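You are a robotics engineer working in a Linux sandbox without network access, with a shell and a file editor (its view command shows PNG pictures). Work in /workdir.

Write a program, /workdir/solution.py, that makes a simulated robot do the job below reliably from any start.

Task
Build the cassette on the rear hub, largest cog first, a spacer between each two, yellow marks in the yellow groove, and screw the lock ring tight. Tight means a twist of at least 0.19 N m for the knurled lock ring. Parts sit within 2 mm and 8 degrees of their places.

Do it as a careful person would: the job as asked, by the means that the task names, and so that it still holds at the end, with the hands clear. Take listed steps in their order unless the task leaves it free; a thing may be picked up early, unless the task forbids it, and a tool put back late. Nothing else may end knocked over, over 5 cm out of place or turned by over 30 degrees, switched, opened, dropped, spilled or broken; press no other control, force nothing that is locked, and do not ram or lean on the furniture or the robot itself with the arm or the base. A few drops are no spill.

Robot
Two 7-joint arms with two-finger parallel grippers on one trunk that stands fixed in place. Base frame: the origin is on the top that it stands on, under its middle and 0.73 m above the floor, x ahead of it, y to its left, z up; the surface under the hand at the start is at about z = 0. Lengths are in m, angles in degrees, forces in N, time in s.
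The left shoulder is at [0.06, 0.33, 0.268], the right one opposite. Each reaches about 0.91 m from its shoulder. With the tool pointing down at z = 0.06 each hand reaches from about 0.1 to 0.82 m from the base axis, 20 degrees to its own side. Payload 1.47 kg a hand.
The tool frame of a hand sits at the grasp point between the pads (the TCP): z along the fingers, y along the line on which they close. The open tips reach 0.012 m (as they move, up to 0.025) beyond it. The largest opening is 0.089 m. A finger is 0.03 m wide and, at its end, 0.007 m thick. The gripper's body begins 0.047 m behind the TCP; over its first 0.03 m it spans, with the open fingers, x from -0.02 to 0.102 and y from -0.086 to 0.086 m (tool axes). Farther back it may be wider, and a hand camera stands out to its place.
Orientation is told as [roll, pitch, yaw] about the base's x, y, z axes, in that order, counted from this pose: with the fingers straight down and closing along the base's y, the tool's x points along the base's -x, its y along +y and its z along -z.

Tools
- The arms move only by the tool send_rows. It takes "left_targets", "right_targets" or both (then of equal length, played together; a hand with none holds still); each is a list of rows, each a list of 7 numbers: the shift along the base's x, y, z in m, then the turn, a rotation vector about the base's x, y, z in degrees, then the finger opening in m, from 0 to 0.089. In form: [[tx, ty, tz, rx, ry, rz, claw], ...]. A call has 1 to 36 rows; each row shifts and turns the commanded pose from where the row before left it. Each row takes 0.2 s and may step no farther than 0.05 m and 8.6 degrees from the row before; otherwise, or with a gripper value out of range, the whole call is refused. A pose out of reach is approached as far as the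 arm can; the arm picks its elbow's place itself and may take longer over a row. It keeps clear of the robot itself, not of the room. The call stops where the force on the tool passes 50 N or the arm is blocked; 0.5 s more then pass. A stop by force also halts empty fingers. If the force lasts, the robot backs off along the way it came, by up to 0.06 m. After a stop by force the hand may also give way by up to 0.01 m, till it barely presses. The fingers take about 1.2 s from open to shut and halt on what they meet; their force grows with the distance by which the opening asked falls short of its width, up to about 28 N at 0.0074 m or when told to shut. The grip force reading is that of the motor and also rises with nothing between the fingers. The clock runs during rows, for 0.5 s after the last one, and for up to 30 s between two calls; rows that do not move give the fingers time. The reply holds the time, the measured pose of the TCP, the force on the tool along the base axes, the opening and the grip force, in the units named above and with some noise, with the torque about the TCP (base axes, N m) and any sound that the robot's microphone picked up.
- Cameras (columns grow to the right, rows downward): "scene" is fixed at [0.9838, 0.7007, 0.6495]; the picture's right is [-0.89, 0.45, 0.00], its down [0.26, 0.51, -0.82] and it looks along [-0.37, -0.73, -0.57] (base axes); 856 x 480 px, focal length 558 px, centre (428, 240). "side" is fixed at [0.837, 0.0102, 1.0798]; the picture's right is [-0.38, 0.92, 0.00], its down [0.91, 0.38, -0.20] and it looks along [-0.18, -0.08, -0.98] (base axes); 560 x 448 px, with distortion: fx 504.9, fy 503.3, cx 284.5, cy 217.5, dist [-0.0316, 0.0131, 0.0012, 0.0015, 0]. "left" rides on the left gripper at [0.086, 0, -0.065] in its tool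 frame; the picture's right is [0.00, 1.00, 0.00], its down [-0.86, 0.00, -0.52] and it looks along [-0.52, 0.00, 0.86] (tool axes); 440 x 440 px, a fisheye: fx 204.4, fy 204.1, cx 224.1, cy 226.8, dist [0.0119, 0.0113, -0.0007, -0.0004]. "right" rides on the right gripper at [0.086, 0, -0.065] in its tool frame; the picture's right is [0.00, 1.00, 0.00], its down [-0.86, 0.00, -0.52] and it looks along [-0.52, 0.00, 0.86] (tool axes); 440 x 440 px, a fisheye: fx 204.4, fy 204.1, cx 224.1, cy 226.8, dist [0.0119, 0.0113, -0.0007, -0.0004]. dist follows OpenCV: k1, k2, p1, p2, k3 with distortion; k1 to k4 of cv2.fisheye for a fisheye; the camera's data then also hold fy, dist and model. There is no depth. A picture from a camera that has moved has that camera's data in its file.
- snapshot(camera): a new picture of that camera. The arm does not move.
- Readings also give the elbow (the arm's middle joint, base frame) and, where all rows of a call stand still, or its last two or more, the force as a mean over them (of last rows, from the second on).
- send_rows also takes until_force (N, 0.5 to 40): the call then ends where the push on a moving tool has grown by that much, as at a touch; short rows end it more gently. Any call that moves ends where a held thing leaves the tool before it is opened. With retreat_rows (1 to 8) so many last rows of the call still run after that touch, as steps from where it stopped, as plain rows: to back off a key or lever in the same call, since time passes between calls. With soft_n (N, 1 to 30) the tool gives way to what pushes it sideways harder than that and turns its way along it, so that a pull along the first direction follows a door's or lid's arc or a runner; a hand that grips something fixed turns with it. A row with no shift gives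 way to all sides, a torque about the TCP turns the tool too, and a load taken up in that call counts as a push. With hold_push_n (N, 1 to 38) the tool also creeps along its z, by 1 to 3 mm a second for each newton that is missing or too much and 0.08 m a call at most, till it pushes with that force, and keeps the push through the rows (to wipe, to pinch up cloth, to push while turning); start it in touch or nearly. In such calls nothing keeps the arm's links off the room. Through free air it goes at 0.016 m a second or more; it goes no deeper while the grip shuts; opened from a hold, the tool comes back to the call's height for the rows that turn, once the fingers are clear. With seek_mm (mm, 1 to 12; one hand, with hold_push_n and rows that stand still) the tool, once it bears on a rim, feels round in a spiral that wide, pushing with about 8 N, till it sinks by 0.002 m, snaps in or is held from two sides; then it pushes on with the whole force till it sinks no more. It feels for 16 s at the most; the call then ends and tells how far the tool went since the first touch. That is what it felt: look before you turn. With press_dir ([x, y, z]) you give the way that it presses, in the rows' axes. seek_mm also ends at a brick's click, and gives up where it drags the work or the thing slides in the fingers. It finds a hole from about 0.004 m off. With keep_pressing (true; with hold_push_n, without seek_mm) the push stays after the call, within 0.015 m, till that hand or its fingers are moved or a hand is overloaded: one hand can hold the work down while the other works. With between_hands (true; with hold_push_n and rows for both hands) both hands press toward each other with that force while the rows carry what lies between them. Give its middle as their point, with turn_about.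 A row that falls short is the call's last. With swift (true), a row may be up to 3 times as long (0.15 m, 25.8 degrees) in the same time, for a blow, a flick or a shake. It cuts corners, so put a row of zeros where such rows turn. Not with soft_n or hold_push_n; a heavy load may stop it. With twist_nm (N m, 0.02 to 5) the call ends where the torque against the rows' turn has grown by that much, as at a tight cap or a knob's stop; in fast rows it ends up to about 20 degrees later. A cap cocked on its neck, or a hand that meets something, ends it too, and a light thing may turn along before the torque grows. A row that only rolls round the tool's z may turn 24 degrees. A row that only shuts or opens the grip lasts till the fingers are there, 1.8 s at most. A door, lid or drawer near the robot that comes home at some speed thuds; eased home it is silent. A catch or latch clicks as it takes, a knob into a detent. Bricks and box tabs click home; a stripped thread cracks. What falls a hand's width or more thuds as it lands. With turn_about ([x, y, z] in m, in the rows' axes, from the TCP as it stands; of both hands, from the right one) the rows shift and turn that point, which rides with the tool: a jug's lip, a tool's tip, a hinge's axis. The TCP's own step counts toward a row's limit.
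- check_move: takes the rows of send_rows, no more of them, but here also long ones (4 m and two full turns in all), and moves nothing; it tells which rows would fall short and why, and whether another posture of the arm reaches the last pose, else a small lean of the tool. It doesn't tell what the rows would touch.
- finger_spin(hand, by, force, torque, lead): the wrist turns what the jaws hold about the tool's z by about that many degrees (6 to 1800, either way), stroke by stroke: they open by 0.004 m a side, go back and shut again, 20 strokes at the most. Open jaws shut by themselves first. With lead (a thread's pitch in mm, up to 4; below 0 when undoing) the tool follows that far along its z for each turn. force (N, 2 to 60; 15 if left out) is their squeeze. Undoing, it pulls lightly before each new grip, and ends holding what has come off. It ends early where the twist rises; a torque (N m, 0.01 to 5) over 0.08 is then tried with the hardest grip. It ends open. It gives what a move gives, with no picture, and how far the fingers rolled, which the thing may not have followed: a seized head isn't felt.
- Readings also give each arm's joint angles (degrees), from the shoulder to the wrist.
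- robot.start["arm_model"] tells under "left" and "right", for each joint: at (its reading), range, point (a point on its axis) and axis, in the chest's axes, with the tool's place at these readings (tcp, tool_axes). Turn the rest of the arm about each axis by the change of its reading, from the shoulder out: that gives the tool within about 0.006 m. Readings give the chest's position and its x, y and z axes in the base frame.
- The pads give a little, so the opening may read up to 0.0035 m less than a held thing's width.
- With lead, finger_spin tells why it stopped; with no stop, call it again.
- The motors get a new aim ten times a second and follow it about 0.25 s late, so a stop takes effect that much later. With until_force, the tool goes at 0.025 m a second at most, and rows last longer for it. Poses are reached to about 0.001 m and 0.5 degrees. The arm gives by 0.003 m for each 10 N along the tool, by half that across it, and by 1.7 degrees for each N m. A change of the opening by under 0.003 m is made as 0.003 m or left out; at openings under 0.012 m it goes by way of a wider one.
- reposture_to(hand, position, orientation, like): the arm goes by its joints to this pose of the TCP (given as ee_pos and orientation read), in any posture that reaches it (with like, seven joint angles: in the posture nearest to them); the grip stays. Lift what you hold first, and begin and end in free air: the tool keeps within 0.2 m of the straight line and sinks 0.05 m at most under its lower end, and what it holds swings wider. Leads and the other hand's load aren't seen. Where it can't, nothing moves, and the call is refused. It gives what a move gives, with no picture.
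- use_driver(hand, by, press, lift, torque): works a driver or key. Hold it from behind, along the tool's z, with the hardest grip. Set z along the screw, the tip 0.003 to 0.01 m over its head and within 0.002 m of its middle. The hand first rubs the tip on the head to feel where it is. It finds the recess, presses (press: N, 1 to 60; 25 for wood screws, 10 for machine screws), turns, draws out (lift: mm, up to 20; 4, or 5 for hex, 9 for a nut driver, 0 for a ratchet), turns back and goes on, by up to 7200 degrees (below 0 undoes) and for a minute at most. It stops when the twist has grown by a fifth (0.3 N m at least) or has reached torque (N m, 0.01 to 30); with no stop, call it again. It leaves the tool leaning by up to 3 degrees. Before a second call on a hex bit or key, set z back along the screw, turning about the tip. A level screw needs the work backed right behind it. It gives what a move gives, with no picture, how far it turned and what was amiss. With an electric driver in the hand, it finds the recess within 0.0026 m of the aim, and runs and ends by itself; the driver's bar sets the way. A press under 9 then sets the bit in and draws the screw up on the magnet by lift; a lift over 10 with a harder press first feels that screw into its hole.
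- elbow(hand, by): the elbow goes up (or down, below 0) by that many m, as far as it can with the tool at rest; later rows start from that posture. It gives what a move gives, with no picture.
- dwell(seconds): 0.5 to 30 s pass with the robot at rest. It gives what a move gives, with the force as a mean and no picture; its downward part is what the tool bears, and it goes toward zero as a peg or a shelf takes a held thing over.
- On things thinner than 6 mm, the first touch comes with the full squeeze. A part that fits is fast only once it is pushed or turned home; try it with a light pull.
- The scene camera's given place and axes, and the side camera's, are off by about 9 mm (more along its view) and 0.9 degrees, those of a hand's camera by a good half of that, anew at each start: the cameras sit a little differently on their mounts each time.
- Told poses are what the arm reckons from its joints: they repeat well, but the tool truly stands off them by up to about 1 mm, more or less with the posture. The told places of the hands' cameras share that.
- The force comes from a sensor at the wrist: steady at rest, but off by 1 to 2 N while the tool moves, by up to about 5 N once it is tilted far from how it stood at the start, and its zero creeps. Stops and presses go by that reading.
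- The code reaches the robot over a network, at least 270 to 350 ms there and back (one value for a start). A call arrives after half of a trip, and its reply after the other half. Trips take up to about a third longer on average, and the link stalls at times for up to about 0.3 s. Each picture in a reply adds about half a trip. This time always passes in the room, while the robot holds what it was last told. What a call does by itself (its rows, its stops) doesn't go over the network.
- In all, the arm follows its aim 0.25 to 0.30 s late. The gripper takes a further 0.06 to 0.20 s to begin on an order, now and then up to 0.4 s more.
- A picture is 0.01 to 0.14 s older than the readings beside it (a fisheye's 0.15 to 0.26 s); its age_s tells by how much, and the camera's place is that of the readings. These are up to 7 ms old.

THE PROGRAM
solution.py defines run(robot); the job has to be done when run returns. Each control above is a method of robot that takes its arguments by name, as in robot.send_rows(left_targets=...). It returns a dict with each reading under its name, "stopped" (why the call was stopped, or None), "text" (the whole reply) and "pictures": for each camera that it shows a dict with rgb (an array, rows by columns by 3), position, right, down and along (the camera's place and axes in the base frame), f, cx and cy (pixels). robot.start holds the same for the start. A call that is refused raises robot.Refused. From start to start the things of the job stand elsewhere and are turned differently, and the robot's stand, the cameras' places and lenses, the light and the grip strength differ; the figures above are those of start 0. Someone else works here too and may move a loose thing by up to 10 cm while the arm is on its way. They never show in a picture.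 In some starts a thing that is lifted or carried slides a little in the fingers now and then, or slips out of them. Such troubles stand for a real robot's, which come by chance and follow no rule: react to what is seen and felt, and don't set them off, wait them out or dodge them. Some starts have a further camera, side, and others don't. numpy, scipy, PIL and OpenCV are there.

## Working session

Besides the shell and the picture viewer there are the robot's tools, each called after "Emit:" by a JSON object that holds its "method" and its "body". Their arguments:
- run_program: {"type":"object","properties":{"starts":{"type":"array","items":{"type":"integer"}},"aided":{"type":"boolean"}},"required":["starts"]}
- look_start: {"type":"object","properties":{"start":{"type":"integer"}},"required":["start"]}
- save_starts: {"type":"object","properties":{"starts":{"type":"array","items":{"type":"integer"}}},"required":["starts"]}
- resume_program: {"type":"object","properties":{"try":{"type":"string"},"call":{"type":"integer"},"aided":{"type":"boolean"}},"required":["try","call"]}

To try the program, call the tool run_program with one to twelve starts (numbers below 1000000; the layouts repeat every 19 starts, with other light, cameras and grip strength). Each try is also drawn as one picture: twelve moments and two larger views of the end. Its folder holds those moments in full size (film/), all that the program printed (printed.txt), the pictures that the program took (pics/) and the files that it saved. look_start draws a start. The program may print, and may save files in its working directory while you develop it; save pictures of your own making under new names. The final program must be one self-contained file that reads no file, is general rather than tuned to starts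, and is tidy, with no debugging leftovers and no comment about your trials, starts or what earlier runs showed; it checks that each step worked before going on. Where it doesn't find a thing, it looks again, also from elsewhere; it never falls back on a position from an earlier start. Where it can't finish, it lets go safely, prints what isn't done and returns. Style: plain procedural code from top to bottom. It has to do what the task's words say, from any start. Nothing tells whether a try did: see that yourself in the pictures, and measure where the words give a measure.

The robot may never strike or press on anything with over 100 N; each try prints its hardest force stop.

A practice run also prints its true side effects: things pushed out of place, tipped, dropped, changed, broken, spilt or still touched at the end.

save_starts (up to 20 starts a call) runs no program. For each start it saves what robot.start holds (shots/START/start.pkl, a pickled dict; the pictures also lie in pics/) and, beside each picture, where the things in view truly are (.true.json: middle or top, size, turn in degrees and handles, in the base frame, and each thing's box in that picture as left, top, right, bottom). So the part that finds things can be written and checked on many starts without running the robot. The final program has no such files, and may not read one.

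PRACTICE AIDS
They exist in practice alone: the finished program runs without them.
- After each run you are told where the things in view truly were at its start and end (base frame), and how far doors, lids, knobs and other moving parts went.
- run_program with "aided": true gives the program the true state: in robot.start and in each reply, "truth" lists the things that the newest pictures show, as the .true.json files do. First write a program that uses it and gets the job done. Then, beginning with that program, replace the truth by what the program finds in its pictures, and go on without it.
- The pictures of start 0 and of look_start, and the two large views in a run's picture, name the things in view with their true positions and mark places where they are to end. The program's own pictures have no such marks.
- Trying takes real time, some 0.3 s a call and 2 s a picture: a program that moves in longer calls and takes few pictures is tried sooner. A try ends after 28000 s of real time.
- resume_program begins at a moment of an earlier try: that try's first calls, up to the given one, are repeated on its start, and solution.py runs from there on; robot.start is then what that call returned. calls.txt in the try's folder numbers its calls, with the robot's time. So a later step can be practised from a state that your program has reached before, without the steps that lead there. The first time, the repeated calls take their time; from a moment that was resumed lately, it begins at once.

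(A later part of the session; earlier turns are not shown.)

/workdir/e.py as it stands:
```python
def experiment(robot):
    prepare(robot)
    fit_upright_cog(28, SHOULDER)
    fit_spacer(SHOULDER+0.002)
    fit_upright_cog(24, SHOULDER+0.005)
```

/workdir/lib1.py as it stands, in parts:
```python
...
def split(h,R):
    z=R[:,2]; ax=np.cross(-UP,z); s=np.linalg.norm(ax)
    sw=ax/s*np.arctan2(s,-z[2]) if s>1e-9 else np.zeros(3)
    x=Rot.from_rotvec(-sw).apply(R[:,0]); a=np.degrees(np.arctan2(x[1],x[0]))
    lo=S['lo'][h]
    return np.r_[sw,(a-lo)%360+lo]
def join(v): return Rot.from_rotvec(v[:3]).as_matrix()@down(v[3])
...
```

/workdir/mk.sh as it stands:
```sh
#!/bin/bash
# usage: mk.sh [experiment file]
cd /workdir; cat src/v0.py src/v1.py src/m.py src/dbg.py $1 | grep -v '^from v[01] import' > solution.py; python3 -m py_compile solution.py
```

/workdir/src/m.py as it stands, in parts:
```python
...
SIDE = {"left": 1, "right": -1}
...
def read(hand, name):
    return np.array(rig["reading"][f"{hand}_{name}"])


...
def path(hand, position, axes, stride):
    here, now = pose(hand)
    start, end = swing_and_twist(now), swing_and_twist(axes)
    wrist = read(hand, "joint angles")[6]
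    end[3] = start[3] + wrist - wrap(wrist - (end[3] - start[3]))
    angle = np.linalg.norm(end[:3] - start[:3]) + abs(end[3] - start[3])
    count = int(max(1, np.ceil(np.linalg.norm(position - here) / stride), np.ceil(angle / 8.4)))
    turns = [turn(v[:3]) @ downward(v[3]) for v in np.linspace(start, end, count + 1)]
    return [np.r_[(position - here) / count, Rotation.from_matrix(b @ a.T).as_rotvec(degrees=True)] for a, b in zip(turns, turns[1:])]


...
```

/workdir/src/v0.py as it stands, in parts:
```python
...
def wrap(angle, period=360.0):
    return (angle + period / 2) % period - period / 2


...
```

```bash
cd /workdir && cat runs/010_start0/log.txt; cut -c1-330 runs/010_start0/trace.txt; cat ikx.py; sed -n 1,80p lib1.py
```

```text
[25s c14 p5] Traceback (most recent call last):
  File "solution.py", line 700, in run
    (globals().get('experiment') or _run)(_Spy(robot))
    ~~~~~~~~~~~~~~~~~~~~~~~~~~~~~~~~~~~~~^^^^^^^^^^^^^
  File "solution.py", line 706, in experiment
    prepare(robot)
    ~~~~~~~^^^^^^^
  File "solution.py", line 648, in prepare
    calibrate("left", surveys["left"])
    ~~~~~~~~~^^^^^^^^^^^^^^^^^^^^^^^^^
  File "solution.py", line 363, in calibrate
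    go(hand, centre + offset, downward(side))
    ~~^^^^^^^^^^^^^^^^^^^^^^^^^^^^^^^^^^^^^^^
  File "solution.py", line 314, in go
    raise RuntimeError(f"the {hand} arm stopped: {stopped}")
RuntimeError: the left arm stopped: stopped in row 14 (left hand): the arm was blocked (upper arm on something outside); the commanded pose is now the measured one

[25s c14 p5] real 28.32
c1 send_rows left n=1 t=1.0 ee_=[0.3932, 0.1478, 0.37] ori=[0.0, 0.1, -0.1] for=[0.1, -0.3, 0.1] tor=[0.04, 0.0, 0.0] gri=0.0888 fin=0.1 joi=[62.6, -21.2, -26.9, 112.1, -9.4, 87.2, -142.3] elb=[0.0521, 0.3959, 0.5579] 
c2 reposture_to left n=0 t=5.1 ee_=[0.5804, 0.2498, 0.2799] ori=[-0.1, 0.0, -179.9] for=[-0.3, 0.0, 0.1] tor=[0.0, -0.03, 0.0] gri=0.0888 fin=0.1 joi=[-22.8, 11.4, 35.0, 96.7, -6.8, 74.1, 13.7] elb=[0.1641, 0.3409, 0.547] 
c4 send_rows right n=1 t=6.7 ee_=[0.4069, -0.1079, 0.3699] ori=[0.0, 0.1, 0.0] for=[0.5, -0.2, -0.4] tor=[0.02, 0.07, -0.01] gri=0.0888 fin=0.0 joi=[55.8, -13.2, -19.9, 106.6, -4.4, 86.0, -143.4] elb=[0.064, -0.3561, 0.5649] 
c5 reposture_to right n=0 t=10.8 ee_=[0.5801, -0.2505, 0.2802] ori=[-0.2, 0.0, -179.9] for=[0.1, 0.1, -0.1] tor=[-0.02, 0.01, -0.01] gri=0.0888 fin=0.0 joi=[-23.8, 11.4, 36.0, 96.8, -6.7, 74.1, 13.4] elb=[0.1631, -0.3419, 0.5468] 
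c7 send_rows right n=4 t=12.9 ee_=[0.5598, -0.3996, 0.28] ori=[0.2, -0.1, -180.0] for=[0.0, -0.1, 0.1] tor=[0.01, -0.02, -0.01] gri=0.0888 fin=0.1 joi=[-34.0, 5.8, 27.6, 102.1, -3.0, 72.8, -5.7] elb=[0.1371, -0.3519, 0.555] 
c8 send_rows left n=6 t=15.1 ee_=[0.4769, 0.0499, 0.2395] ori=[-0.2, 0.0, -179.9] for=[-0.2, -0.1, 0.4] tor=[0.01, -0.02, 0.0] gri=0.0888 fin=0.1 joi=[-7.2, 7.9, 43.5, 108.0, -6.1, 66.4, 38.5] elb=[0.1419, 0.304, 0.5529] 
c10 send_rows left n=3 t=17.2 ee_=[0.5473, 0.0501, 0.1798] ori=[0.4, -0.1, 179.8] for=[-0.3, 0.1, 0.2] tor=[-0.02, -0.04, 0.0] gri=0.0888 fin=0.0 joi=[-5.1, 25.0, 41.2, 98.9, -17.9, 62.7, 41.5] elb=[0.2219, 0.31, 0.517] 
c12 send_rows left n=11 t=20.7 ee_=[0.5469, 0.05, 0.1802] ori=[-0.2, -0.1, -90.0] for=[-0.2, 0.1, 0.1] tor=[-0.02, -0.02, 0.0] gri=0.0888 fin=0.1 joi=[8.6, 21.6, 24.7, 99.0, -9.9, 61.7, 126.5] elb=[0.2069, 0.2861, 0.523] 
c14 send_rows left n=22 t=24.8 ee_=[0.5467, 0.0491, 0.1879] ori=[-0.7, -0.5, 6.2] for=[0.0, 0.5, 0.0] tor=[-0.08, 0.01, 0.0] gri=0.0888 fin=0.1 joi=[85.7, 78.7, -104.4, 93.7, 78.2, 103.0, 175.5] elb=[0.1321, 0.0501, 0.338] left hand out of reach, approached as far as the arm can: row 13 (row 13: joint 7 at its end (1 is at the s
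from lib0 import *
st=pickle.load(open('shots/0/start.pkl','rb')); M=st['arm_model']
rng=np.random.default_rng(0)
def sols(h,p,R,n=60):
    lim=np.array(M[h]['range']); out=[]
    def f(q):
        t,Rq,_,_=fk(h,q,M); return np.r_[(t-p)*10,Rot.from_matrix(Rq@R.T).as_rotvec()]
    for i in range(n):
        s=least_squares(f,rng.uniform(lim[:,0],lim[:,1]),bounds=(lim[:,0],lim[:,1]),x_scale=50,max_nfev=40)
        if s.cost<1e-6:
            q=s.x; _,_,pts,ax=fk(h,q,M)
            out.append((min((q-lim[:,0]).min(),(lim[:,1]-q).min()),q,pts,ax))
    return out
if __name__=='__main__':
  for psi in (90,110,130):
    for side in (0,180):
        d=np.array([np.cos(np.radians(psi)),np.sin(np.radians(psi)),0])
        R=rz(psi-90)@ry(side)@ori([-90,0,0]); p=np.array([0.56,0.05,0.125])+0.04*d
        o=sols('left',p,R)
        print('psi',psi,'side',side)
        for m,q,pts,ax in sorted(o,key=lambda o:-o[0])[:14]:
            print('   ',round(m),q.round(),'elbow',pts[3].round(2),'wrist',pts[5].round(3),'ax6',ax[5].round(1))
def unit(a): return np.array([np.cos(np.radians(a)),np.sin(np.radians(a)),0.])
UP=np.array([0,0,1.])
def frame(x,z): return np.array([x,np.cross(z,x),z]).T
def down(a): return frame(unit(a),-UP)     # camera towards a
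def split(h,R):
    z=R[:,2]; ax=np.cross(-UP,z); s=np.linalg.norm(ax)
    sw=ax/s*np.arctan2(s,-z[2]) if s>1e-9 else np.zeros(3)
    x=Rot.from_rotvec(-sw).apply(R[:,0]); a=np.degrees(np.arctan2(x[1],x[0]))
    lo=S['lo'][h]
    return np.r_[sw,(a-lo)%360+lo]
def join(v): return Rot.from_rotvec(v[:3]).as_matrix()@down(v[3])
def go(h,p=None,R=None,g=None,step=0.035,ang=7.5,about=None,**k):
    p0,Ra=pose(h)
    p=p0 if p is None else np.array(p,float); R=Ra if R is None else R
    if g is not None: S['grip'][h]=g
    a,b=split(h,Ra),split(h,R)
    n=int(max(1,np.ceil(np.linalg.norm(p-p0)/step),np.ceil((np.degrees(np.linalg.norm(b[:3]-a[:3]))+abs(b[3]-a[3]))/ang)))
    Rs=[join(a+(b-a)*i/n) for i in range(n+1)]
    rows=[list((p-p0)/n)+list(Rot.from_matrix(Rs[i+1]@Rs[i].T).as_rotvec(degrees=True))+[S['grip'][h]] for i in range(n)]
    while rows:
        r=send(h,rows[:36],**k); rows=rows[36:]
        if r['stopped']: print('STOP',r['stopped']); break
    e=np.linalg.norm(pose(h)[0]-p); ea=np.linalg.norm(Rot.from_matrix(R@pose(h)[1].T).as_rotvec(degrees=True))
    if e>0.002 or ea>1: print('move err',h,round(e,4),round(ea,1), brief(r,h), [l for l in r['text'].split('\n') if not l.startswith(('left_','right_','chest','clock'))])
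    return r
S['lo']={'left':-135,'right':-180}
def extra(r): return [l for l in r['text'].split('\n') if not l.startswith(('left_','right_','chest','clock','left joints','right joints'))]
def spin(h,a):
    v=split(h,pose(h)[1]); d=a-v[3]; n=int(np.ceil(abs(d)/23)); z=pose(h)[1][:,2]
    return send(h,[[0,0,0]+list(-z*d/n)+[S['grip'][h]]]*n)
```

View /workdir/start0/pics/000_scene.png

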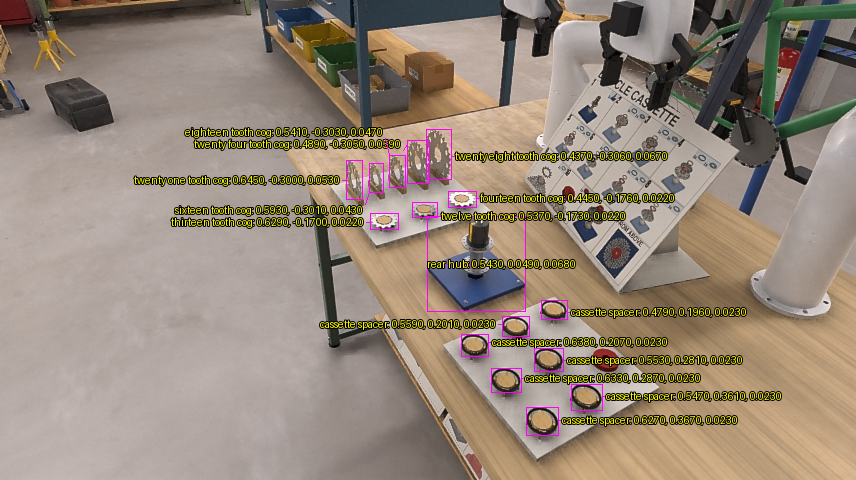

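```bash
cd /workdir && python3 - <<'E'
s=open('src/m.py').read()
s=s.replace("""    end[3] = start[3] + wrist - wrap(wrist - (end[3] - start[3]))""","""    end[3] = start[3] + SIDE[hand] * (wrap(wrist + SIDE[hand] * (end[3] - start[3])) - wrist)""")
open('src/m.py','w').write(s)
E
./mk.sh e.py
```

```text
(no output)
```

Emit:
{"method": "run_program", "body": {"starts": [0,5], "aided": true}}

```text
start 0: the program ran to its end; ended at 247 s after 114 calls; force stops 0; side effects: none; picture: runs/011_start0/film.png
truly, at the start (base frame, m): rear hub middle [0.543, 0.049, 0.068], turned 93.0 degrees; twenty eight tooth cog middle [0.437, -0.306, 0.067], turned -88.0 degrees; twenty four tooth cog middle [0.489, -0.305, 0.059], turned -88.0 degrees; twenty one tooth cog middle [0.645, -0.3, 0.053], turned -88.0 degrees; eighteen tooth cog middle [0.541, -0.303, 0.047], turned -88.0 degrees; sixteen tooth cog middle [0.593, -0.301, 0.043], turned -88.0 degrees; fourteen tooth cog middle [0.445, -0.176, 0.022], turned 127.0 degrees; thirteen tooth cog middle [0.629, -0.17, 0.022], turned 42.0 degrees; twelve tooth cog middle [0.537, -0.173, 0.022], turned 162.0 degrees; cassette spacer middle [0.638, 0.207, 0.023], turned 94.0 degrees; cassette spacer middle [0.633, 0.287, 0.023], turned 94.0 degrees; cassette spacer middle [0.627, 0.367, 0.023], turned 94.0 degrees; cassette spacer middle [0.559, 0.201, 0.023], turned 94.0 degrees; cassette spacer middle [0.553, 0.281, 0.023], turned 94.0 degrees; cassette spacer middle [0.547, 0.361, 0.023], turned 94.0 degrees; cassette spacer middle [0.479, 0.196, 0.023], turned 94.0 degrees
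truly, at the end (base frame, m): rear hub middle [0.543, 0.049, 0.068], turned 93.0 degrees; twenty eight tooth cog middle [0.543, 0.049, 0.093], turned 93.0 degrees; twenty four tooth cog middle [0.543, 0.049, 0.098], turned 93.0 degrees; twenty one tooth cog middle [0.645, -0.3, 0.053], turned -88.0 degrees; eighteen tooth cog middle [0.541, -0.303, 0.047], turned -88.0 degrees; sixteen tooth cog middle [0.593, -0.301, 0.043], turned -88.0 degrees; fourteen tooth cog middle [0.445, -0.176, 0.022], turned 127.0 degrees; thirteen tooth cog middle [0.629, -0.17, 0.022], turned 42.0 degrees; twelve tooth cog middle [0.537, -0.173, 0.022], turned 162.0 degrees; cassette spacer middle [0.638, 0.207, 0.023], turned 94.0 degrees; cassette spacer middle [0.633, 0.287, 0.023], turned 94.0 degrees; cassette spacer middle [0.627, 0.367, 0.023], turned 94.0 degrees; cassette spacer middle [0.559, 0.201, 0.023], turned 94.0 degrees; cassette spacer middle [0.553, 0.281, 0.023], turned 94.0 degrees; cassette spacer middle [0.543, 0.049, 0.095], turned -82.0 degrees; cassette spacer middle [0.479, 0.196, 0.023], turned 94.0 degrees

start 5: the program ran to its end; ended at 196 s after 92 calls; force stops 0; side effects: cs spacer2 is still touched; picture: runs/011_start5/film.png
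truly, at the start (base frame, m): rear hub middle [0.575, 0.08, 0.068], turned 90.0 degrees; twenty eight tooth cog middle [0.474, -0.275, 0.067], turned -82.0 degrees; twenty four tooth cog middle [0.526, -0.268, 0.059], turned -82.0 degrees; twenty one tooth cog middle [0.68, -0.245, 0.053], turned -82.0 degrees; eighteen tooth cog middle [0.577, -0.26, 0.047], turned -82.0 degrees; sixteen tooth cog middle [0.629, -0.253, 0.043], turned -82.0 degrees; fourteen tooth cog middle [0.468, -0.145, 0.022], turned 133.0 degrees; thirteen tooth cog middle [0.65, -0.118, 0.022], turned 48.0 degrees; twelve tooth cog middle [0.559, -0.131, 0.022], turned 168.0 degrees; cassette spacer middle [0.608, 0.224, 0.023], turned 72.0 degrees; cassette spacer middle [0.633, 0.3, 0.023], turned 72.0 degrees; cassette spacer middle [0.658, 0.376, 0.023], turned 72.0 degrees; cassette spacer middle [0.532, 0.25, 0.023], turned 72.0 degrees; cassette spacer middle [0.557, 0.326, 0.023], turned 72.0 degrees; cassette spacer middle [0.583, 0.401, 0.023], turned 72.0 degrees; cassette spacer middle [0.456, 0.275, 0.023], turned 72.0 degrees
truly, at the end (base frame, m): rear hub middle [0.575, 0.08, 0.068], turned 90.0 degrees; twenty eight tooth cog middle [0.575, 0.08, 0.093], turned 91.0 degrees; twenty four tooth cog middle [0.526, -0.268, 0.06], turned -82.0 degrees; twenty one tooth cog middle [0.68, -0.245, 0.053], turned -82.0 degrees; eighteen tooth cog middle [0.577, -0.26, 0.047], turned -82.0 degrees; sixteen tooth cog middle [0.629, -0.253, 0.043], turned -82.0 degrees; fourteen tooth cog middle [0.468, -0.145, 0.022], turned 133.0 degrees; thirteen tooth cog middle [0.65, -0.118, 0.022], turned 48.0 degrees; twelve tooth cog middle [0.559, -0.131, 0.022], turned 168.0 degrees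; cassette spacer middle [0.608, 0.224, 0.023], turned 72.0 degrees; cassette spacer middle [0.633, 0.3, 0.023], turned 72.0 degrees; cassette spacer middle [0.574, 0.079, 0.118], turned -105.0 degrees; cassette spacer middle [0.532, 0.25, 0.023], turned 72.0 degrees; cassette spacer middle [0.557, 0.326, 0.023], turned 72.0 degrees; cassette spacer middle [0.583, 0.401, 0.023], turned 72.0 degrees; cassette spacer middle [0.456, 0.275, 0.023], turned 72.0 degrees
cent call last):
  File "solution.py", line 700, in run
    (globals().get('experiment') or _run)(_Spy(robot))
    ~~~~~~~~~~~~~~~~~~~~~~~~~~~~~~~~~~~~~^^^^^^^^^^^^^
  File "solution.py", line 708, in experiment
    fit_spacer(SHOULDER+0.002)
    ~~~~~~~~~~^^^^^^^^^^^^^^^^
  File "solution.py", line 609, in fit_spacer
    lower_on("left", hub, grasp, downward(-85) @ grasp[1].T, 0.003, seat)
    ~~~~~~~~^^^^^^^^^^^^^^^^^^^^^^^^^^^^^^^^^^^^^^^^^^^^^^^^^^^^^^^^^^^^^
  File "solution.py", line 583, in lower_on
    raise RuntimeError("the part does not go on")
RuntimeError: the part does not go on
```

```bash
cd /workdir; cat runs/011_start0/log.txt; echo; cat runs/011_start5/log.txt
```

```text
[26s c15 p6] cal left 0.811 0.881 [ 0.34  1.86  1.21  0.06  0.2  -0.34] [543.7  50.1   0. ] 2.90
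[46s c25 p10] cal right 0.854 0.771 [ 6.54 -5.13  2.25  0.14 -0.03  0.28] [543.07  49.63   0.  ] 2.90
[58s c32 p13] rack 28 0.401 0.518 [ 435.7  -305.96   64.6 ] 1.71
[58s c32 p13] rack 24 0.367 0.511 [ 487.41 -304.59   56.8 ] 1.81
[58s c32 p13] rack 18 0.259 0.422 [ 539.61 -302.82   44.63] 1.82
[58s c32 p13] rack 16 0.352 0.516 [ 593.11 -300.44   42.57] 1.83
[58s c32 p13] rack 21 0.387 0.521 [ 645.02 -299.2    52.71] 1.59
[62s c34 p14] flat scores [[0.45 0.54 0.45]
 [0.42 0.5  0.6 ]
 [0.54 0.47 0.4 ]
 [0.14 0.14 0.16]
 [0.22 0.21 0.22]
 [0.12 0.13 0.14]]
[62s c34 p14] plan 28 1 -12.90 92.10 95.00
[68s c35 p14] go miss left 0.00213 [0.53 0.19 0.22] .0888
right_finger_force: 0.0
right_joint angles: [-79.1, -39.9, 88.5, 114.0, 42.4, 72.6, -6.0]
right_elbow: [0.0759, -0.1369, 0.4942]
left joints allow a turn about the tool's z of: [280.0, -130.0]
chest position: [0.0, -0.0001, 0.268]
chest axes: [[1.0, 0.0, 0.0], [0.0, 1.0, 0.0], [0.0, 0.0, 1.0]]
[82s c41 p14] picked 0.0015 [ 0.4 -0.5  0.2]
[89s c45 p15] shown 0.657 0.805 [ 1.34  0.29 -0.24] [ 0.13 -0.02 -0.26]
[99s c49 p15] taken 0.0015 [-3.6 -0.2  0.1] [ 2.6  0.4 -1.5]
[114s c56 p16] over 0.73 0.78 [ 0.97 -0.67 -0.15] [ 0.26 -0.1  -0.32]
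[114s c56 p16] hub right 0.966 [ 0.16 -0.63  0.  ]
[116s c57 p16] before [  0.27  -0.02 133.24  -0.17]
[124s c58 p16] after [-0.14  0.27 92.98 -0.27] [-2.1  1.3  3. ] None
[126s c60 p17] opened [-1.4  0.6 -0.1] 0.0118
[129s c61 p17] out [-1.4  0.1  0.2] None
[130s c63 p18] hub right 0.948 [ 0.08 -0.47  0.  ]
[130s c63 p18] seated 28 0.681 [-0.05  0.17  0.86] [ 0.33 -0.2   0.  ]
[144s c69 p19] spacer 0.855 0.928 [547.43 361.56  22.49]
[150s c72 p19] picked 0.0414 [-0.5  0.1  0.3]
[158s c75 p19] go miss left 0.00203 [0.54 0.14 0.18]  0.03
right_finger_force: 0.1
right_joint angles: [-116.8, -34.3, 89.3, 100.1, 34.8, 82.2, -33.5]
right_elbow: [0.1809, -0.2071, 0.51]
left joints allow a turn about the tool's z of: [150.0, -230.0]
chest position: [0.0, -0.0001, 0.268]
chest axes: [[1.0, 0.0, 0.0], [0.0, 1.0, 0.0], [0.0, 0.0, 1.0]]
[158s c76 p20] hub left 1.00 [-0.27  0.67 -0.  ]
[158s c76 p20] in hand 0.772 0.851 [-1.76  0.08  0.18] [-0.06 -0.45 -0.  ]
[163s c78 p20] before [   0.05   -0.73  133.5  -177.9 ]
[170s c79 p20] after [   0.01   -0.38   96.71 -177.9 ] gap 2.21 [-0.8  0.3  1.1] stopped in row 34 (left hand): the force on the tool changed by as much as was asked; the commanded pose now lies on the row's line, as far along as the tool got
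[174s c82 p21] plan 24 1 -20.52 92.10 95.00
[196s c90 p21] picked 0.0015 [1.8 0.1 0.2]
[202s c94 p22] shown 0.653 0.775 [ 0.59 -0.12 -0.25] [ 0.05 -0.1  -0.15]
[212s c98 p22] taken 0.0015 [-2.6  0.4  0.6] [ 1.9  0.2 -1. ]
[227s c105 p23] over 0.719 0.681 [ 0.74 -1.28  0.39] [ 0.08 -0.1  -0.33]
[227s c105 p23] hub right 0.983 [-0.25 -0.71 -0.  ]
[229s c106 p23] before [ -0.    -0.   133.3   -0.17]
[236s c107 p23] after [  0.1   -0.2  106.16  -0.17] [-1.6  0.3  1.5] stopped in row 27 (left hand): the force on the tool changed by as much as was asked; the commanded pose now lies on the row's line, as far along as the tool got
[238s c109 p24] opened [-1.3  0.3  2.3] 0.0115
[241s c110 p24] out [-1.2  0.3  0.8] None
[242s c112 p25] hub right 0.966 [-0.19 -0.63  0.  ]
[242s c112 p25] seated 24 0.68 [-0.2  -0.17  1.03] [-0.18 -0.33  0.46]
[247s c114 p25] real 385.18

[27s c15 p6] cal left 0.822 0.907 [-0.79  2.2   0.57 -0.3   0.08 -0.28] [575.72  79.43   0.  ] 0.269
[47s c25 p10] cal right 0.784 0.809 [ -3.68   0.84 -19.32  -0.52  -0.3   -0.16] [575.66  79.45   0.  ] 0.339
[59s c32 p13] rack 28 0.47 0.607 [ 474.11 -275.49   64.9 ] 8.22
[59s c32 p13] rack 24 0.405 0.652 [ 526.   -267.67   57.3 ] 8.05
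[59s c32 p13] rack 18 0.338 0.608 [ 578.22 -259.92   46.68] 7.90
[59s c32 p13] rack 16 0.399 0.621 [ 630.14 -252.24   42.15] 8.19
[59s c32 p13] rack 21 0.423 0.681 [ 679.34 -244.98   54.3 ] 8.36
[64s c34 p14] flat scores [[0.45 0.59 0.44]
 [0.56 0.43 0.35]
 [0.39 0.49 0.6 ]
 [0.17 0.18 0.19]
 [0.2  0.18 0.15]
 [0.13 0.16 0.17]]
[64s c34 p14] plan 28 1 -10.27 94.73 95.00
[84s c41 p14] picked 0.0016 [0.7 0.1 0.8]
[90s c45 p15] shown 0.557 0.703 [ 1.53 -1.66  0.32] [ 0.05 -0.    0.3 ]
[100s c49 p15] taken 0.0016 [3.4 0.4 0. ] [-0.1  0.2 -1.5]
[115s c56 p16] over 0.699 0.822 [ 1.48  0.42 -0.76] [ 0.47 -0.2  -0.26]
[115s c56 p16] hub right 1.00 [-0.2   0.21 -0.  ]
[117s c57 p16] before [ -0.22   0.05 132.41  -0.36]
[125s c58 p16] after [ 0.3   0.32 93.42  0.14] [3.5 1.3 2. ] None
[127s c60 p17] opened [4.  0.9 0.4] 0.0122
[131s c61 p17] out [3.7 0.4 0.3] None
[132s c63 p18] hub right 1.00 [-0.19  0.04 -0.  ]
[132s c63 p18] seated 28 0.734 [0.02 0.43 1.  ] [ 0.43 -0.09  0.83]
[145s c69 p19] spacer 0.858 0.959 [659.27 375.74  22.56]
[151s c72 p19] picked 0.0416 [ 0.6 -0.3  0.5]
[160s c76 p20] hub left 1.00 [-0.19  0.68 -0.  ]
[160s c76 p20] in hand 0.735 0.893 [ 0.69 -1.37 -0.06] [ 0.05 -0.17  0.  ]
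[163s c78 p20] before [  -1.01   -0.21  133.63 -175.37]
[166s c79 p20] after [  -1.01   -1.62  128.23 -175.47] gap 33.73 [ 0.8 -0.1  1. ] stopped in row 8 (left hand): the force on the tool changed by as much as was asked; the commanded pose now lies on the row's line, as far along as the tool got
[167s c81 p21] before [  -0.29    1.04  132.92 -175.47]
[174s c82 p21] after [   0.55    0.58   97.53 -175.47] gap 3.03 [0.6 0.1 0.8] stopped in row 33 (left hand): the force on the tool changed by as much as was asked; the commanded pose now lies on the row's line, as far along as the tool got
[177s c84 p22] before [  -0.51   -0.02  134.13 -175.47]
[184s c85 p22] after [  -0.29    0.44   97.52 -175.47] gap 3.02 [ 0.2 -0.3  0.9] stopped in row 32 (left hand): the force on the tool changed by as much as was asked; the commanded pose now lies on the row's line, as far along as the tool got
[187s c87 p23] before [  -0.16   -0.99  133.42 -175.47]
[190s c88 p23] after [  -0.22   -0.05  127.02 -175.47] gap 32.52 [1.6 1.2 1.3] stopped in row 9 (left hand): the force on the tool changed by as much as was asked; the commanded pose now lies on the row's line, as far along as the tool got
[192s c90 p24] before [  -0.31   -0.55  132.93 -175.57]
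[196s c91 p24] after [  -0.11    0.15  116.73 -175.57] gap 22.23 [ 2.   0.5 -0.1] stopped in row 14 (left hand): the force on the tool changed by as much as was asked; the commanded pose now lies on the row's line, as far along as the tool got
[196s c92 p25] Traceback (most recent call last):
  File "solution.py", line 700, in run
    (globals().get('experiment') or _run)(_Spy(robot))
    ~~~~~~~~~~~~~~~~~~~~~~~~~~~~~~~~~~~~~^^^^^^^^^^^^^
  File "solution.py", line 708, in experiment
    fit_spacer(SHOULDER+0.002)
    ~~~~~~~~~~^^^^^^^^^^^^^^^^
  File "solution.py", line 609, in fit_spacer
    lower_on("left", hub, grasp, downward(-85) @ grasp[1].T, 0.003, seat)
    ~~~~~~~~^^^^^^^^^^^^^^^^^^^^^^^^^^^^^^^^^^^^^^^^^^^^^^^^^^^^^^^^^^^^^
  File "solution.py", line 583, in lower_on
    raise RuntimeError("the part does not go on")
RuntimeError: the part does not go on

[196s c92 p25] real 334.62
```

View /workdir/runs/011_start0/film.png

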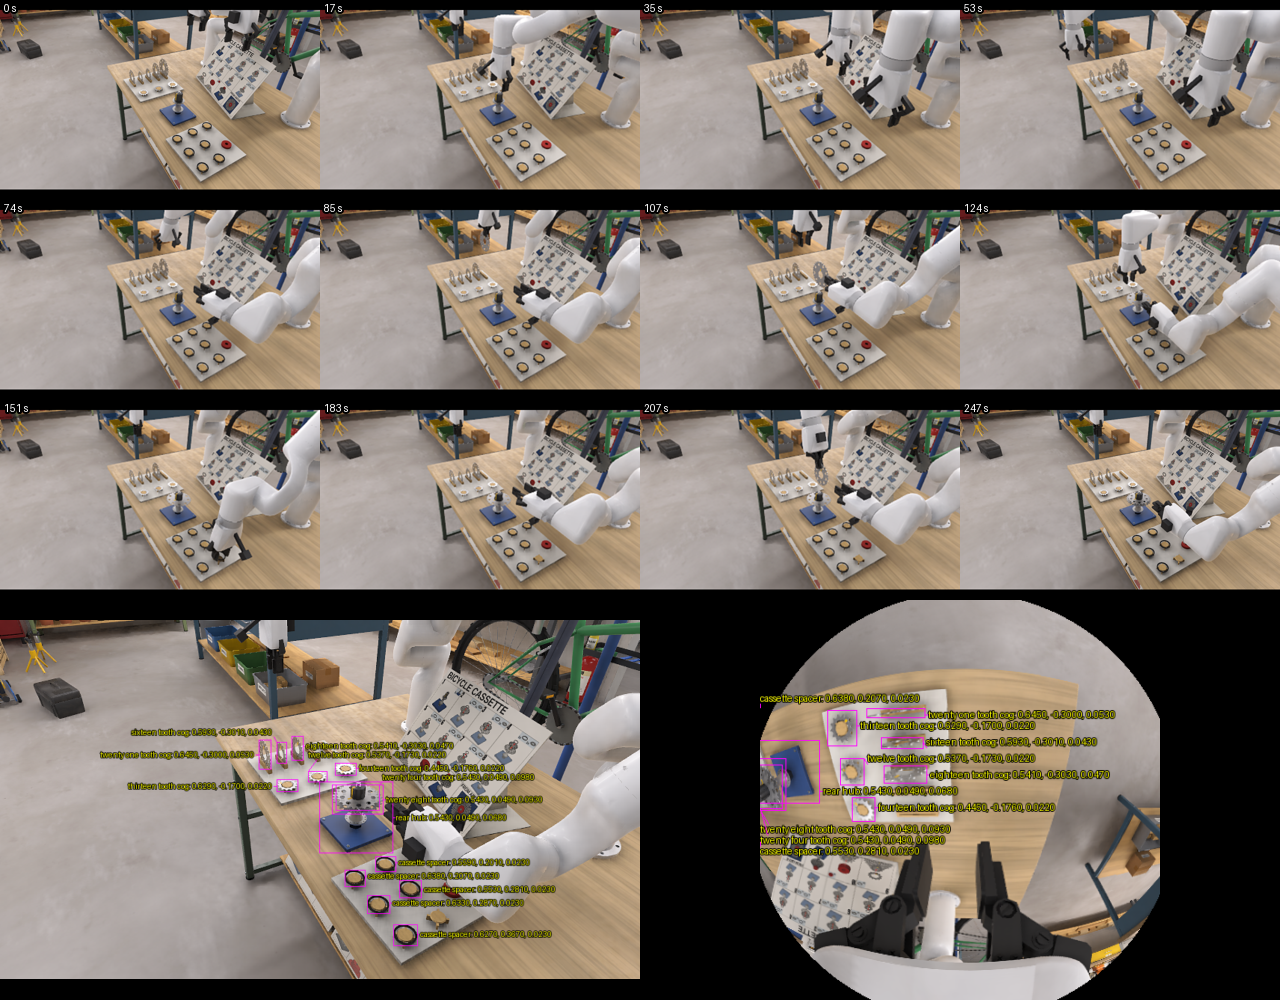

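```bash
cd /workdir && cat > tr.py <<'E'
import sys,re
for l in open(sys.argv[1]+'/trace.txt'):
    c=int(l.split()[0][1:])
    if len(sys.argv)>2 and not int(sys.argv[2])<=c<=int(sys.argv[3]): continue
    l=l.replace('send_rows ','').replace(', ',',')
    l=re.sub(r' tor=\[[^\]]*\]','',l) if len(sys.argv)<5 else l
    l=re.sub(r'joi=\[([^\]]*)\]',lambda m:'J '+' '.join(str(round(float(a))) for a in m.group(1).split(',')),l)
    l=re.sub(r'elb=\[([^\]]*)\]',lambda m:'E '+' '.join('%.2f'%float(a) for a in m.group(1).split(',')),l)
    l=re.sub(r'ori=\[([^\]]*)\]',lambda m:'o '+' '.join('%.0f'%float(a) for a in m.group(1).split(',')),l)
    print(l.strip()[:260 if len(sys.argv)<5 else 900])
E
python3 tr.py runs/011_start0 16 114
```

```text
c16 left n=2 t=28.3 ee_=[0.5468,0.049,0.2401] o -0 0 90 for=[0.1,-0.2,0.5] gri=0.0888 fin=0.1 J -16 28 58 92 -24 74 -44 E 0.23 0.33 0.51
c17 left n=11 t=31.4 ee_=[0.5599,0.4002,0.2795] o 0 -0 -180 for=[0.0,0.0,0.1] gri=0.0888 fin=0.0 J -46 7 40 102 -5 73 -4 E 0.14 0.36 0.55
c18 right n=11 t=34.6 ee_=[0.4708,0.0524,0.2407] o 0 0 -180 for=[0.1,-0.1,-0.1] gri=0.0888 fin=0.1 J 5 23 46 92 -18 72 55 E 0.21 -0.28 0.52
c20 right n=3 t=36.6 ee_=[0.5409,0.0538,0.1798] o 0 -0 -180 for=[0.5,-0.1,-0.1] gri=0.0888 fin=0.1 J 10 37 40 82 -24 70 52 E 0.26 -0.26 0.48
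c22 right n=11 t=40.1 ee_=[0.5412,0.052,0.1801] o 0 0 -90 for=[0.1,-0.1,-0.2] gri=0.0888 fin=0.1 J -1 44 57 82 -37 74 -31 E 0.28 -0.29 0.46
c24 right n=22 t=45.9 ee_=[0.5412,0.0525,0.18] o -0 -0 90 for=[0.6,-0.2,-0.2] gri=0.0888 fin=0.1 J 20 32 25 83 -14 67 137 E 0.24 -0.24 0.49
c26 right n=1 t=47.7 ee_=[0.5404,0.052,0.1992] o -0 -0 90 for=[0.3,-0.3,-0.1] gri=0.0888 fin=0.1 J 20 31 25 82 -13 70 136 E 0.23 -0.24 0.49
c27 right n=22 t=53.4 ee_=[0.7089,-0.3422,0.1803] o 0 0 -90 for=[0.2,-0.1,-0.3] gri=0.0888 fin=0.1 J -29 47 47 69 -33 77 -75 E 0.29 -0.41 0.44
c29 right n=3 t=55.4 ee_=[0.5964,-0.3423,0.179] o 0 -0 -90 for=[-0.3,-0.1,0.1] gri=0.0888 fin=0.1 J -52 26 59 105 -25 63 -74 E 0.19 -0.42 0.52
c31 right n=3 t=57.5 ee_=[0.4877,-0.3429,0.18] o -0 0 -90 for=[0.5,-0.3,-0.1] gri=0.0888 fin=0.0 J -73 -13 68 130 15 56 -103 E 0.09 -0.27 0.56
c33 right n=11 t=62.2 ee_=[0.5003,-0.1287,0.2002] o -0 0 180 for=[0.2,0.1,-0.2] gri=0.0888 fin=0.0 J -79 -40 88 114 42 73 -6 E 0.08 -0.14 0.49
c35 left n=23 t=68.4 ee_=[0.5326,0.1878,0.2196] o -44 -90 -40 for=[-1.1,0.7,-0.1] gri=0.0888 fin=0.0 J -53 29 44 124 72 78 38 E 0.20 0.45 0.51
c36 left n=1 t=70.5 ee_=[0.5326,0.188,0.2196] o -28 -90 -57 for=[-1.3,0.5,0.0] gri=0.0259 fin=0.0 J -53 29 44 124 72 78 38 E 0.19 0.45 0.51
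c37 right n=13 t=74.1 ee_=[0.4355,-0.2838,0.211] o 0 -13 -88 for=[0.6,-0.1,0.1] gri=0.0888 fin=0.0 J -51 -30 58 135 14 63 -95 E 0.02 -0.21 0.54
c38 right n=1 t=76.2 ee_=[0.4355,-0.2839,0.211] o 0 -13 -88 for=[0.3,-0.4,-0.2] gri=0.0218 fin=0.0 J -51 -30 58 135 14 63 -95 E 0.02 -0.21 0.54
c39 right n=2 t=77.5 ee_=[0.4346,-0.2838,0.1634] o 0 -12 -88 for=[0.4,0.0,-0.2] gri=0.0218 fin=0.2 J -53 -25 63 140 12 54 -92 E 0.03 -0.22 0.54
c40 right n=10 t=80.4 ee_=[0.4353,-0.2925,0.1243] o 0 -12 -88 for=[0.5,-0.3,0.0] gri=0.0218 fin=0.0 J -59 -20 70 143 10 46 -89 E 0.06 -0.23 0.55
c41 right n=1 t=82.0 ee_=[0.4354,-0.2925,0.1245] o 0 -12 -88 for=[0.4,-0.5,0.2] gri=0.0015 fin=24.7 J -59 -21 70 144 10 45 -89 E 0.06 -0.23 0.55
c42 right n=4 t=83.7 ee_=[0.4354,-0.2924,0.1543] o 0 -13 -89 for=[0.3,-0.3,-1.5] gri=0.0015 fin=24.4 J -55 -25 65 141 12 52 -92 E 0.04 -0.22 0.54
c43 right n=4 t=85.4 ee_=[0.4349,-0.2933,0.2895] o -0 -12 -88 for=[0.3,0.0,-1.3] gri=0.0015 fin=24.2 J -50 -32 51 125 12 76 -98 E 0.01 -0.21 0.53
c44 right n=12 t=88.9 ee_=[0.544,0.0492,0.281] o 0 0 -175 for=[0.4,0.2,-1.2] gri=0.0015 fin=24.0 J -103 -50 105 66 47 95 10 E 0.16 -0.12 0.45
c46 right n=13 t=93.1 ee_=[0.5437,0.0337,0.2794] o 0 -15 95 for=[0.3,-0.1,-1.5] gri=0.0015 fin=24.6 J -97 -50 95 81 64 93 89 E 0.14 -0.11 0.46
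c47 left n=1 t=94.3 ee_=[0.5347,0.1461,0.221] o 57 -90 -143 for=[-1.6,1.0,-0.2] gri=0.0259 fin=0.0 J -49 29 46 124 76 75 37 E 0.20 0.44 0.51
c48 left n=9 t=97.1 ee_=[0.5388,0.1114,0.2211] o -169 -90 83 for=[-1.2,0.7,0.1] gri=0.0259 fin=0.1 J -47 31 49 124 79 70 36 E 0.21 0.43 0.50
c49 left n=1 t=98.8 ee_=[0.5384,0.1113,0.2211] o 174 -90 101 for=[-3.6,-0.2,0.1] gri=0.0015 fin=24.6 J -47 31 49 124 79 70 36 E 0.21 0.44 0.50
c50 right n=1 t=100.3 ee_=[0.5432,0.0331,0.2786] o 0 -15 95 for=[0.4,-0.1,-0.3] gri=0.03 fin=0.0 J -97 -49 95 81 64 93 89 E 0.14 -0.11 0.46
c51 right n=3 t=101.8 ee_=[0.5451,0.0176,0.3364] o 0 -15 95 for=[0.5,0.2,0.1] gri=0.03 fin=0.1 J -101 -46 94 73 62 99 91 E 0.15 -0.13 0.47
c52 right n=24 t=107.4 ee_=[0.5543,-0.0858,0.3298] o -0 0 -85 for=[0.2,-0.1,-0.3] gri=0.03 fin=0.2 J -104 -29 111 80 27 89 -86 E 0.15 -0.19 0.52
c53 left n=11 t=110.5 ee_=[0.5378,0.1116,0.2199] o -90 0 5 for=[-1.6,0.7,0.1] gri=0.0015 fin=24.8 J -44 29 45 124 81 72 126 E 0.21 0.42 0.51
c54 left n=2 t=111.7 ee_=[0.5379,0.1109,0.1419] o -90 -0 5 for=[-1.0,0.8,-0.1] gri=0.0015 fin=24.7 J -39 41 40 121 77 68 117 E 0.26 0.45 0.46
c55 right n=4 t=113.6 ee_=[0.5504,-0.0354,0.1649] o -0 0 -85 for=[0.3,-0.2,-0.3] gri=0.03 fin=0.0 J -101 -39 118 95 37 69 -87 E 0.14 -0.14 0.48
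c57 left n=3 t=115.7 ee_=[0.5374,0.1112,0.1329] o -90 -0 5 for=[-1.5,0.6,0.1] gri=0.0015 fin=24.3 J -39 43 39 121 77 68 116 E 0.26 0.45 0.46
c58 left n=35 t=123.6 ee_=[0.5371,0.1115,0.0922] o -91 -0 5 for=[-2.1,1.3,3.0] gri=0.0015 fin=24.1 J -37 49 37 118 75 67 113 E 0.28 0.45 0.43
c60 left n=3 t=125.6 ee_=[0.537,0.1114,0.0974] o -90 0 5 for=[-1.4,0.6,-0.1] gri=0.0118 fin=0.1 J -37 48 37 119 76 67 114 E 0.28 0.45 0.43
c61 left n=13 t=129.2 ee_=[0.5337,0.1605,0.0973] o -91 -0 5 for=[-1.4,0.1,0.2] gri=0.0118 fin=0.1 J -42 48 35 118 70 71 115 E 0.26 0.47 0.43
c62 left n=1 t=130.2 ee_=[0.5295,0.1916,0.1211] o -90 -0 5 for=[-1.3,0.7,0.5] gri=0.0118 fin=0.0 J -45 43 34 120 68 76 118 E 0.24 0.47 0.45
c64 right n=2 t=132.0 ee_=[0.5508,-0.0358,0.2402] o -0 0 -85 for=[0.7,0.4,0.1] gri=0.03 fin=0.1 J -101 -35 116 88 32 78 -84 E 0.14 -0.16 0.50
c65 right n=12 t=135.3 ee_=[0.5602,-0.4003,0.2794] o -0 0 -180 for=[0.1,-0.1,-0.5] gri=0.03 fin=0.0 J -117 -34 89 100 35 82 -33 E 0.18 -0.21 0.51
c66 left n=3 t=136.8 ee_=[0.5291,0.1917,0.2403] o -90 -0 5 for=[-1.2,0.7,-0.1] gri=0.0118 fin=0.1 J -50 24 39 124 75 83 128 E 0.19 0.43 0.52
c67 left n=23 t=142.4 ee_=[0.548,0.3616,0.1989] o -0 -0 -90 for=[-0.6,0.4,0.3] gri=0.0555 fin=0.0 J -38 7 36 115 -4 60 90 E 0.14 0.35 0.55
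c68 left n=3 t=143.9 ee_=[0.5487,0.3419,0.1002] o 0 0 -90 for=[-0.6,0.4,0.5] gri=0.0555 fin=0.1 J -37 17 37 122 -15 45 99 E 0.18 0.38 0.54
c70 left n=2 t=145.7 ee_=[0.5471,0.3623,0.0553] o 0 -0 -90 for=[-0.8,-0.2,0.6] gri=0.0555 fin=0.1 J -36 22 33 124 -19 39 100 E 0.20 0.40 0.52
c71 left n=4 t=147.4 ee_=[0.5478,0.3611,0.0439] o 0 -0 -90 for=[-0.4,0.3,0.5] gri=0.0555 fin=0.0 J -36 24 32 124 -20 37 101 E 0.21 0.40 0.52
c72 left n=1 t=149.7 ee_=[0.5477,0.3612,0.0436] o 0 0 -90 for=[-0.5,0.1,0.3] gri=0.0414 fin=26.5 J -35 24 32 124 -20 38 101 E 0.21 0.40 0.52
c73 left n=3 t=151.2 ee_=[0.5472,0.3615,0.0591] o 0 0 -90 for=[-0.4,-0.1,0.2] gri=0.0414 fin=26.8 J -36 22 33 124 -18 39 100 E 0.20 0.40 0.52
c74 left n=3 t=152.7 ee_=[0.5471,0.3613,0.1901] o 0 0 -90 for=[-1.1,0.2,0.5] gri=0.0414 fin=27.2 J -39 7 37 117 -5 58 90 E 0.14 0.35 0.55
c75 left n=21 t=157.7 ee_=[0.5374,0.1373,0.1794] o 0 -0 95 for=[-0.7,0.4,0.4] gri=0.0414 fin=26.9 J -36 24 65 110 -25 62 -46 E 0.20 0.37 0.53
c77 left n=2 t=160.3 ee_=[0.5433,0.0495,0.1708] o 0 0 95 for=[-0.4,0.3,0.7] gri=0.0414 fin=27.1 J -18 32 58 100 -30 65 -35 E 0.25 0.34 0.50
c78 left n=3 t=162.7 ee_=[0.5434,0.0487,0.1548] o 0 0 95 for=[-0.4,0.2,0.6] gri=0.0414 fin=27.4 J -17 34 57 101 -31 63 -34 E 0.25 0.34 0.50
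c79 left n=36 t=170.4 ee_=[0.5433,0.0489,0.118] o -0 -0 95 for=[-0.8,0.3,1.1] gri=0.0414 fin=26.7 J -16 37 55 103 -35 60 -32 E 0.26 0.34 0.48 stopped in row 34 (left hand): the force on the tool changed by as much as was asked; the commanded pose now lies on t
c81 left n=1 t=172.7 ee_=[0.5434,0.049,0.118] o -0 -0 95 for=[-0.8,0.3,0.6] gri=0.0514 fin=0.1 J -16 37 55 103 -35 60 -32 E 0.26 0.34 0.48
c82 left n=4 t=174.4 ee_=[0.5433,0.0495,0.18] o -0 -0 95 for=[-0.5,0.1,0.6] gri=0.0514 fin=0.1 J -18 32 59 99 -30 66 -35 E 0.24 0.34 0.50
c83 left n=2 t=175.8 ee_=[0.5433,0.0488,0.2394] o 0 -0 95 for=[0.0,0.6,0.5] gri=0.0514 fin=0.1 J -18 29 60 92 -26 74 -38 E 0.23 0.34 0.51
c84 left n=33 t=183.3 ee_=[0.5303,0.1909,0.2204] o -118 -90 33 for=[-1.1,0.6,0.2] gri=0.0514 fin=0.1 J -70 42 63 125 61 66 43 E 0.18 0.51 0.47
c85 left n=1 t=185.0 ee_=[0.5302,0.1911,0.2202] o -119 -90 34 for=[-1.5,0.6,0.8] gri=0.0255 fin=0.1 J -70 42 63 125 60 66 43 E 0.18 0.51 0.47
c86 right n=11 t=188.0 ee_=[0.4876,-0.305,0.2103] o 0 0 -88 for=[0.2,0.1,-0.1] gri=0.03 fin=0.1 J -72 -22 69 127 23 63 -107 E 0.08 -0.23 0.55
c87 right n=1 t=189.6 ee_=[0.4876,-0.3048,0.2102] o 0 0 -88 for=[0.1,-0.1,-0.2] gri=0.0218 fin=0.0 J -72 -22 70 127 23 63 -107 E 0.08 -0.23 0.55
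c88 right n=2 t=190.9 ee_=[0.4869,-0.3044,0.1502] o 0 0 -88 for=[0.2,-0.4,0.2] gri=0.0218 fin=0.0 J -81 -17 82 132 21 52 -105 E 0.10 -0.24 0.55
c89 right n=11 t=194.0 ee_=[0.4872,-0.3052,0.1103] o 0 0 -88 for=[0.2,-0.1,0.3] gri=0.0218 fin=0.2 J -96 -16 98 135 22 45 -105 E 0.12 -0.25 0.55
c90 right n=1 t=195.9 ee_=[0.4875,-0.3049,0.1105] o 0 0 -88 for=[1.8,0.1,0.2] gri=0.0015 fin=24.0 J -95 -15 98 135 22 44 -105 E 0.12 -0.25 0.55
c91 right n=4 t=197.5 ee_=[0.4864,-0.305,0.14] o 0 0 -88 for=[-0.1,-0.4,-1.0] gri=0.0015 fin=24.7 J -83 -15 85 133 19 49 -103 E 0.10 -0.26 0.55
c92 right n=4 t=199.2 ee_=[0.4871,-0.3042,0.29] o 0 0 -88 for=[-0.1,-0.1,-1.0] gri=0.0015 fin=24.3 J -69 -24 61 117 22 76 -107 E 0.07 -0.22 0.55
c93 right n=11 t=202.3 ee_=[0.544,0.0493,0.2742] o -0 0 -175 for=[0.5,-0.2,-0.7] gri=0.0015 fin=24.2 J -101 -52 101 67 52 96 8 E 0.16 -0.11 0.44
c95 right n=14 t=206.5 ee_=[0.5432,0.0298,0.2684] o 0 -23 95 for=[0.7,-0.1,-0.8] gri=0.0015 fin=24.6 J -95 -50 92 88 72 92 83 E 0.13 -0.11 0.46
c96 left n=2 t=207.8 ee_=[0.5342,0.1389,0.2198] o -9 -90 -76 for=[-1.5,0.7,0.4] gri=0.0255 fin=0.0 J -64 42 65 126 66 60 40 E 0.20 0.50 0.47
c97 left n=9 t=210.5 ee_=[0.538,0.103,0.2199] o 20 -89 -105 for=[-1.0,0.6,0.5] gri=0.0255 fin=0.1 J -60 43 67 125 69 55 39 E 0.21 0.49 0.47
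c98 left n=1 t=212.3 ee_=[0.5376,0.1029,0.2198] o -9 -89 -76 for=[-2.6,0.4,0.6] gri=0.0015 fin=24.7 J -60 43 67 125 69 55 40 E 0.21 0.49 0.47
c99 right n=1 t=213.8 ee_=[0.5436,0.0298,0.2681] o 0 -23 95 for=[0.4,-0.1,-0.2] gri=0.03 fin=0.0 J -95 -50 92 89 72 92 83 E 0.13 -0.11 0.46
c100 right n=3 t=215.2 ee_=[0.5453,0.0058,0.3233] o 0 -23 95 for=[0.0,-0.1,-0.2] gri=0.03 fin=0.1 J -97 -46 90 84 69 97 85 E 0.14 -0.13 0.47
c101 right n=25 t=221.1 ee_=[0.5554,-0.0864,0.3307] o 0 0 -85 for=[0.2,0.0,0.1] gri=0.03 fin=0.2 J -102 -32 106 80 31 90 -88 E 0.15 -0.18 0.51
c102 left n=11 t=224.2 ee_=[0.538,0.1017,0.2198] o -90 0 5 for=[-1.3,0.4,0.7] gri=0.0015 fin=24.8 J -54 38 59 124 74 62 127 E 0.21 0.46 0.48
c103 left n=2 t=225.4 ee_=[0.5404,0.1024,0.1414] o -90 0 5 for=[-1.3,0.4,0.8] gri=0.0015 fin=24.1 J -48 49 52 121 70 58 120 E 0.25 0.48 0.44
c104 right n=4 t=227.3 ee_=[0.5503,-0.0358,0.1649] o 0 -0 -85 for=[0.2,-0.1,-0.2] gri=0.03 fin=0.0 J -99 -42 114 95 40 70 -89 E 0.14 -0.13 0.47
c106 left n=3 t=229.3 ee_=[0.538,0.1029,0.1335] o -90 0 5 for=[-1.6,0.4,0.6] gri=0.0015 fin=25.0 J -48 50 52 121 70 58 120 E 0.25 0.48 0.43
c107 left n=31 t=235.6 ee_=[0.5381,0.1027,0.1057] o -90 -0 5 for=[-1.6,0.3,1.5] gri=0.0015 fin=24.6 J -46 55 49 119 68 58 117 E 0.27 0.49 0.41 stopped in row 27 (left hand): the force on the tool changed by as much as was asked; the commanded pose now lies on 
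c109 left n=3 t=237.6 ee_=[0.5382,0.1034,0.1124] o -90 -0 5 for=[-1.3,0.3,2.3] gri=0.0115 fin=0.0 J -46 54 49 120 69 58 117 E 0.27 0.49 0.41
c110 left n=13 t=241.0 ee_=[0.5343,0.1528,0.1109] o -90 -0 5 for=[-1.2,0.3,0.8] gri=0.0118 fin=0.1 J -51 52 46 120 64 64 119 E 0.25 0.50 0.42
c111 left n=1 t=242.3 ee_=[0.5313,0.1824,0.1343] o -90 -0 5 for=[-1.2,0.3,0.4] gri=0.0118 fin=0.1 J -54 47 46 121 63 68 122 E 0.23 0.50 0.44
c113 right n=2 t=244.0 ee_=[0.5499,-0.0363,0.2407] o 0 -0 -85 for=[-0.1,-0.2,-0.2] gri=0.03 fin=0.1 J -98 -38 110 88 36 79 -86 E 0.14 -0.15 0.49
c114 right n=12 t=247.3 ee_=[0.5595,-0.4001,0.2792] o -0 -0 180 for=[0.2,-0.4,0.0] gri=0.03 fin=0.1 J -117 -39 86 100 39 85 -36 E 0.19 -0.19 0.50
```

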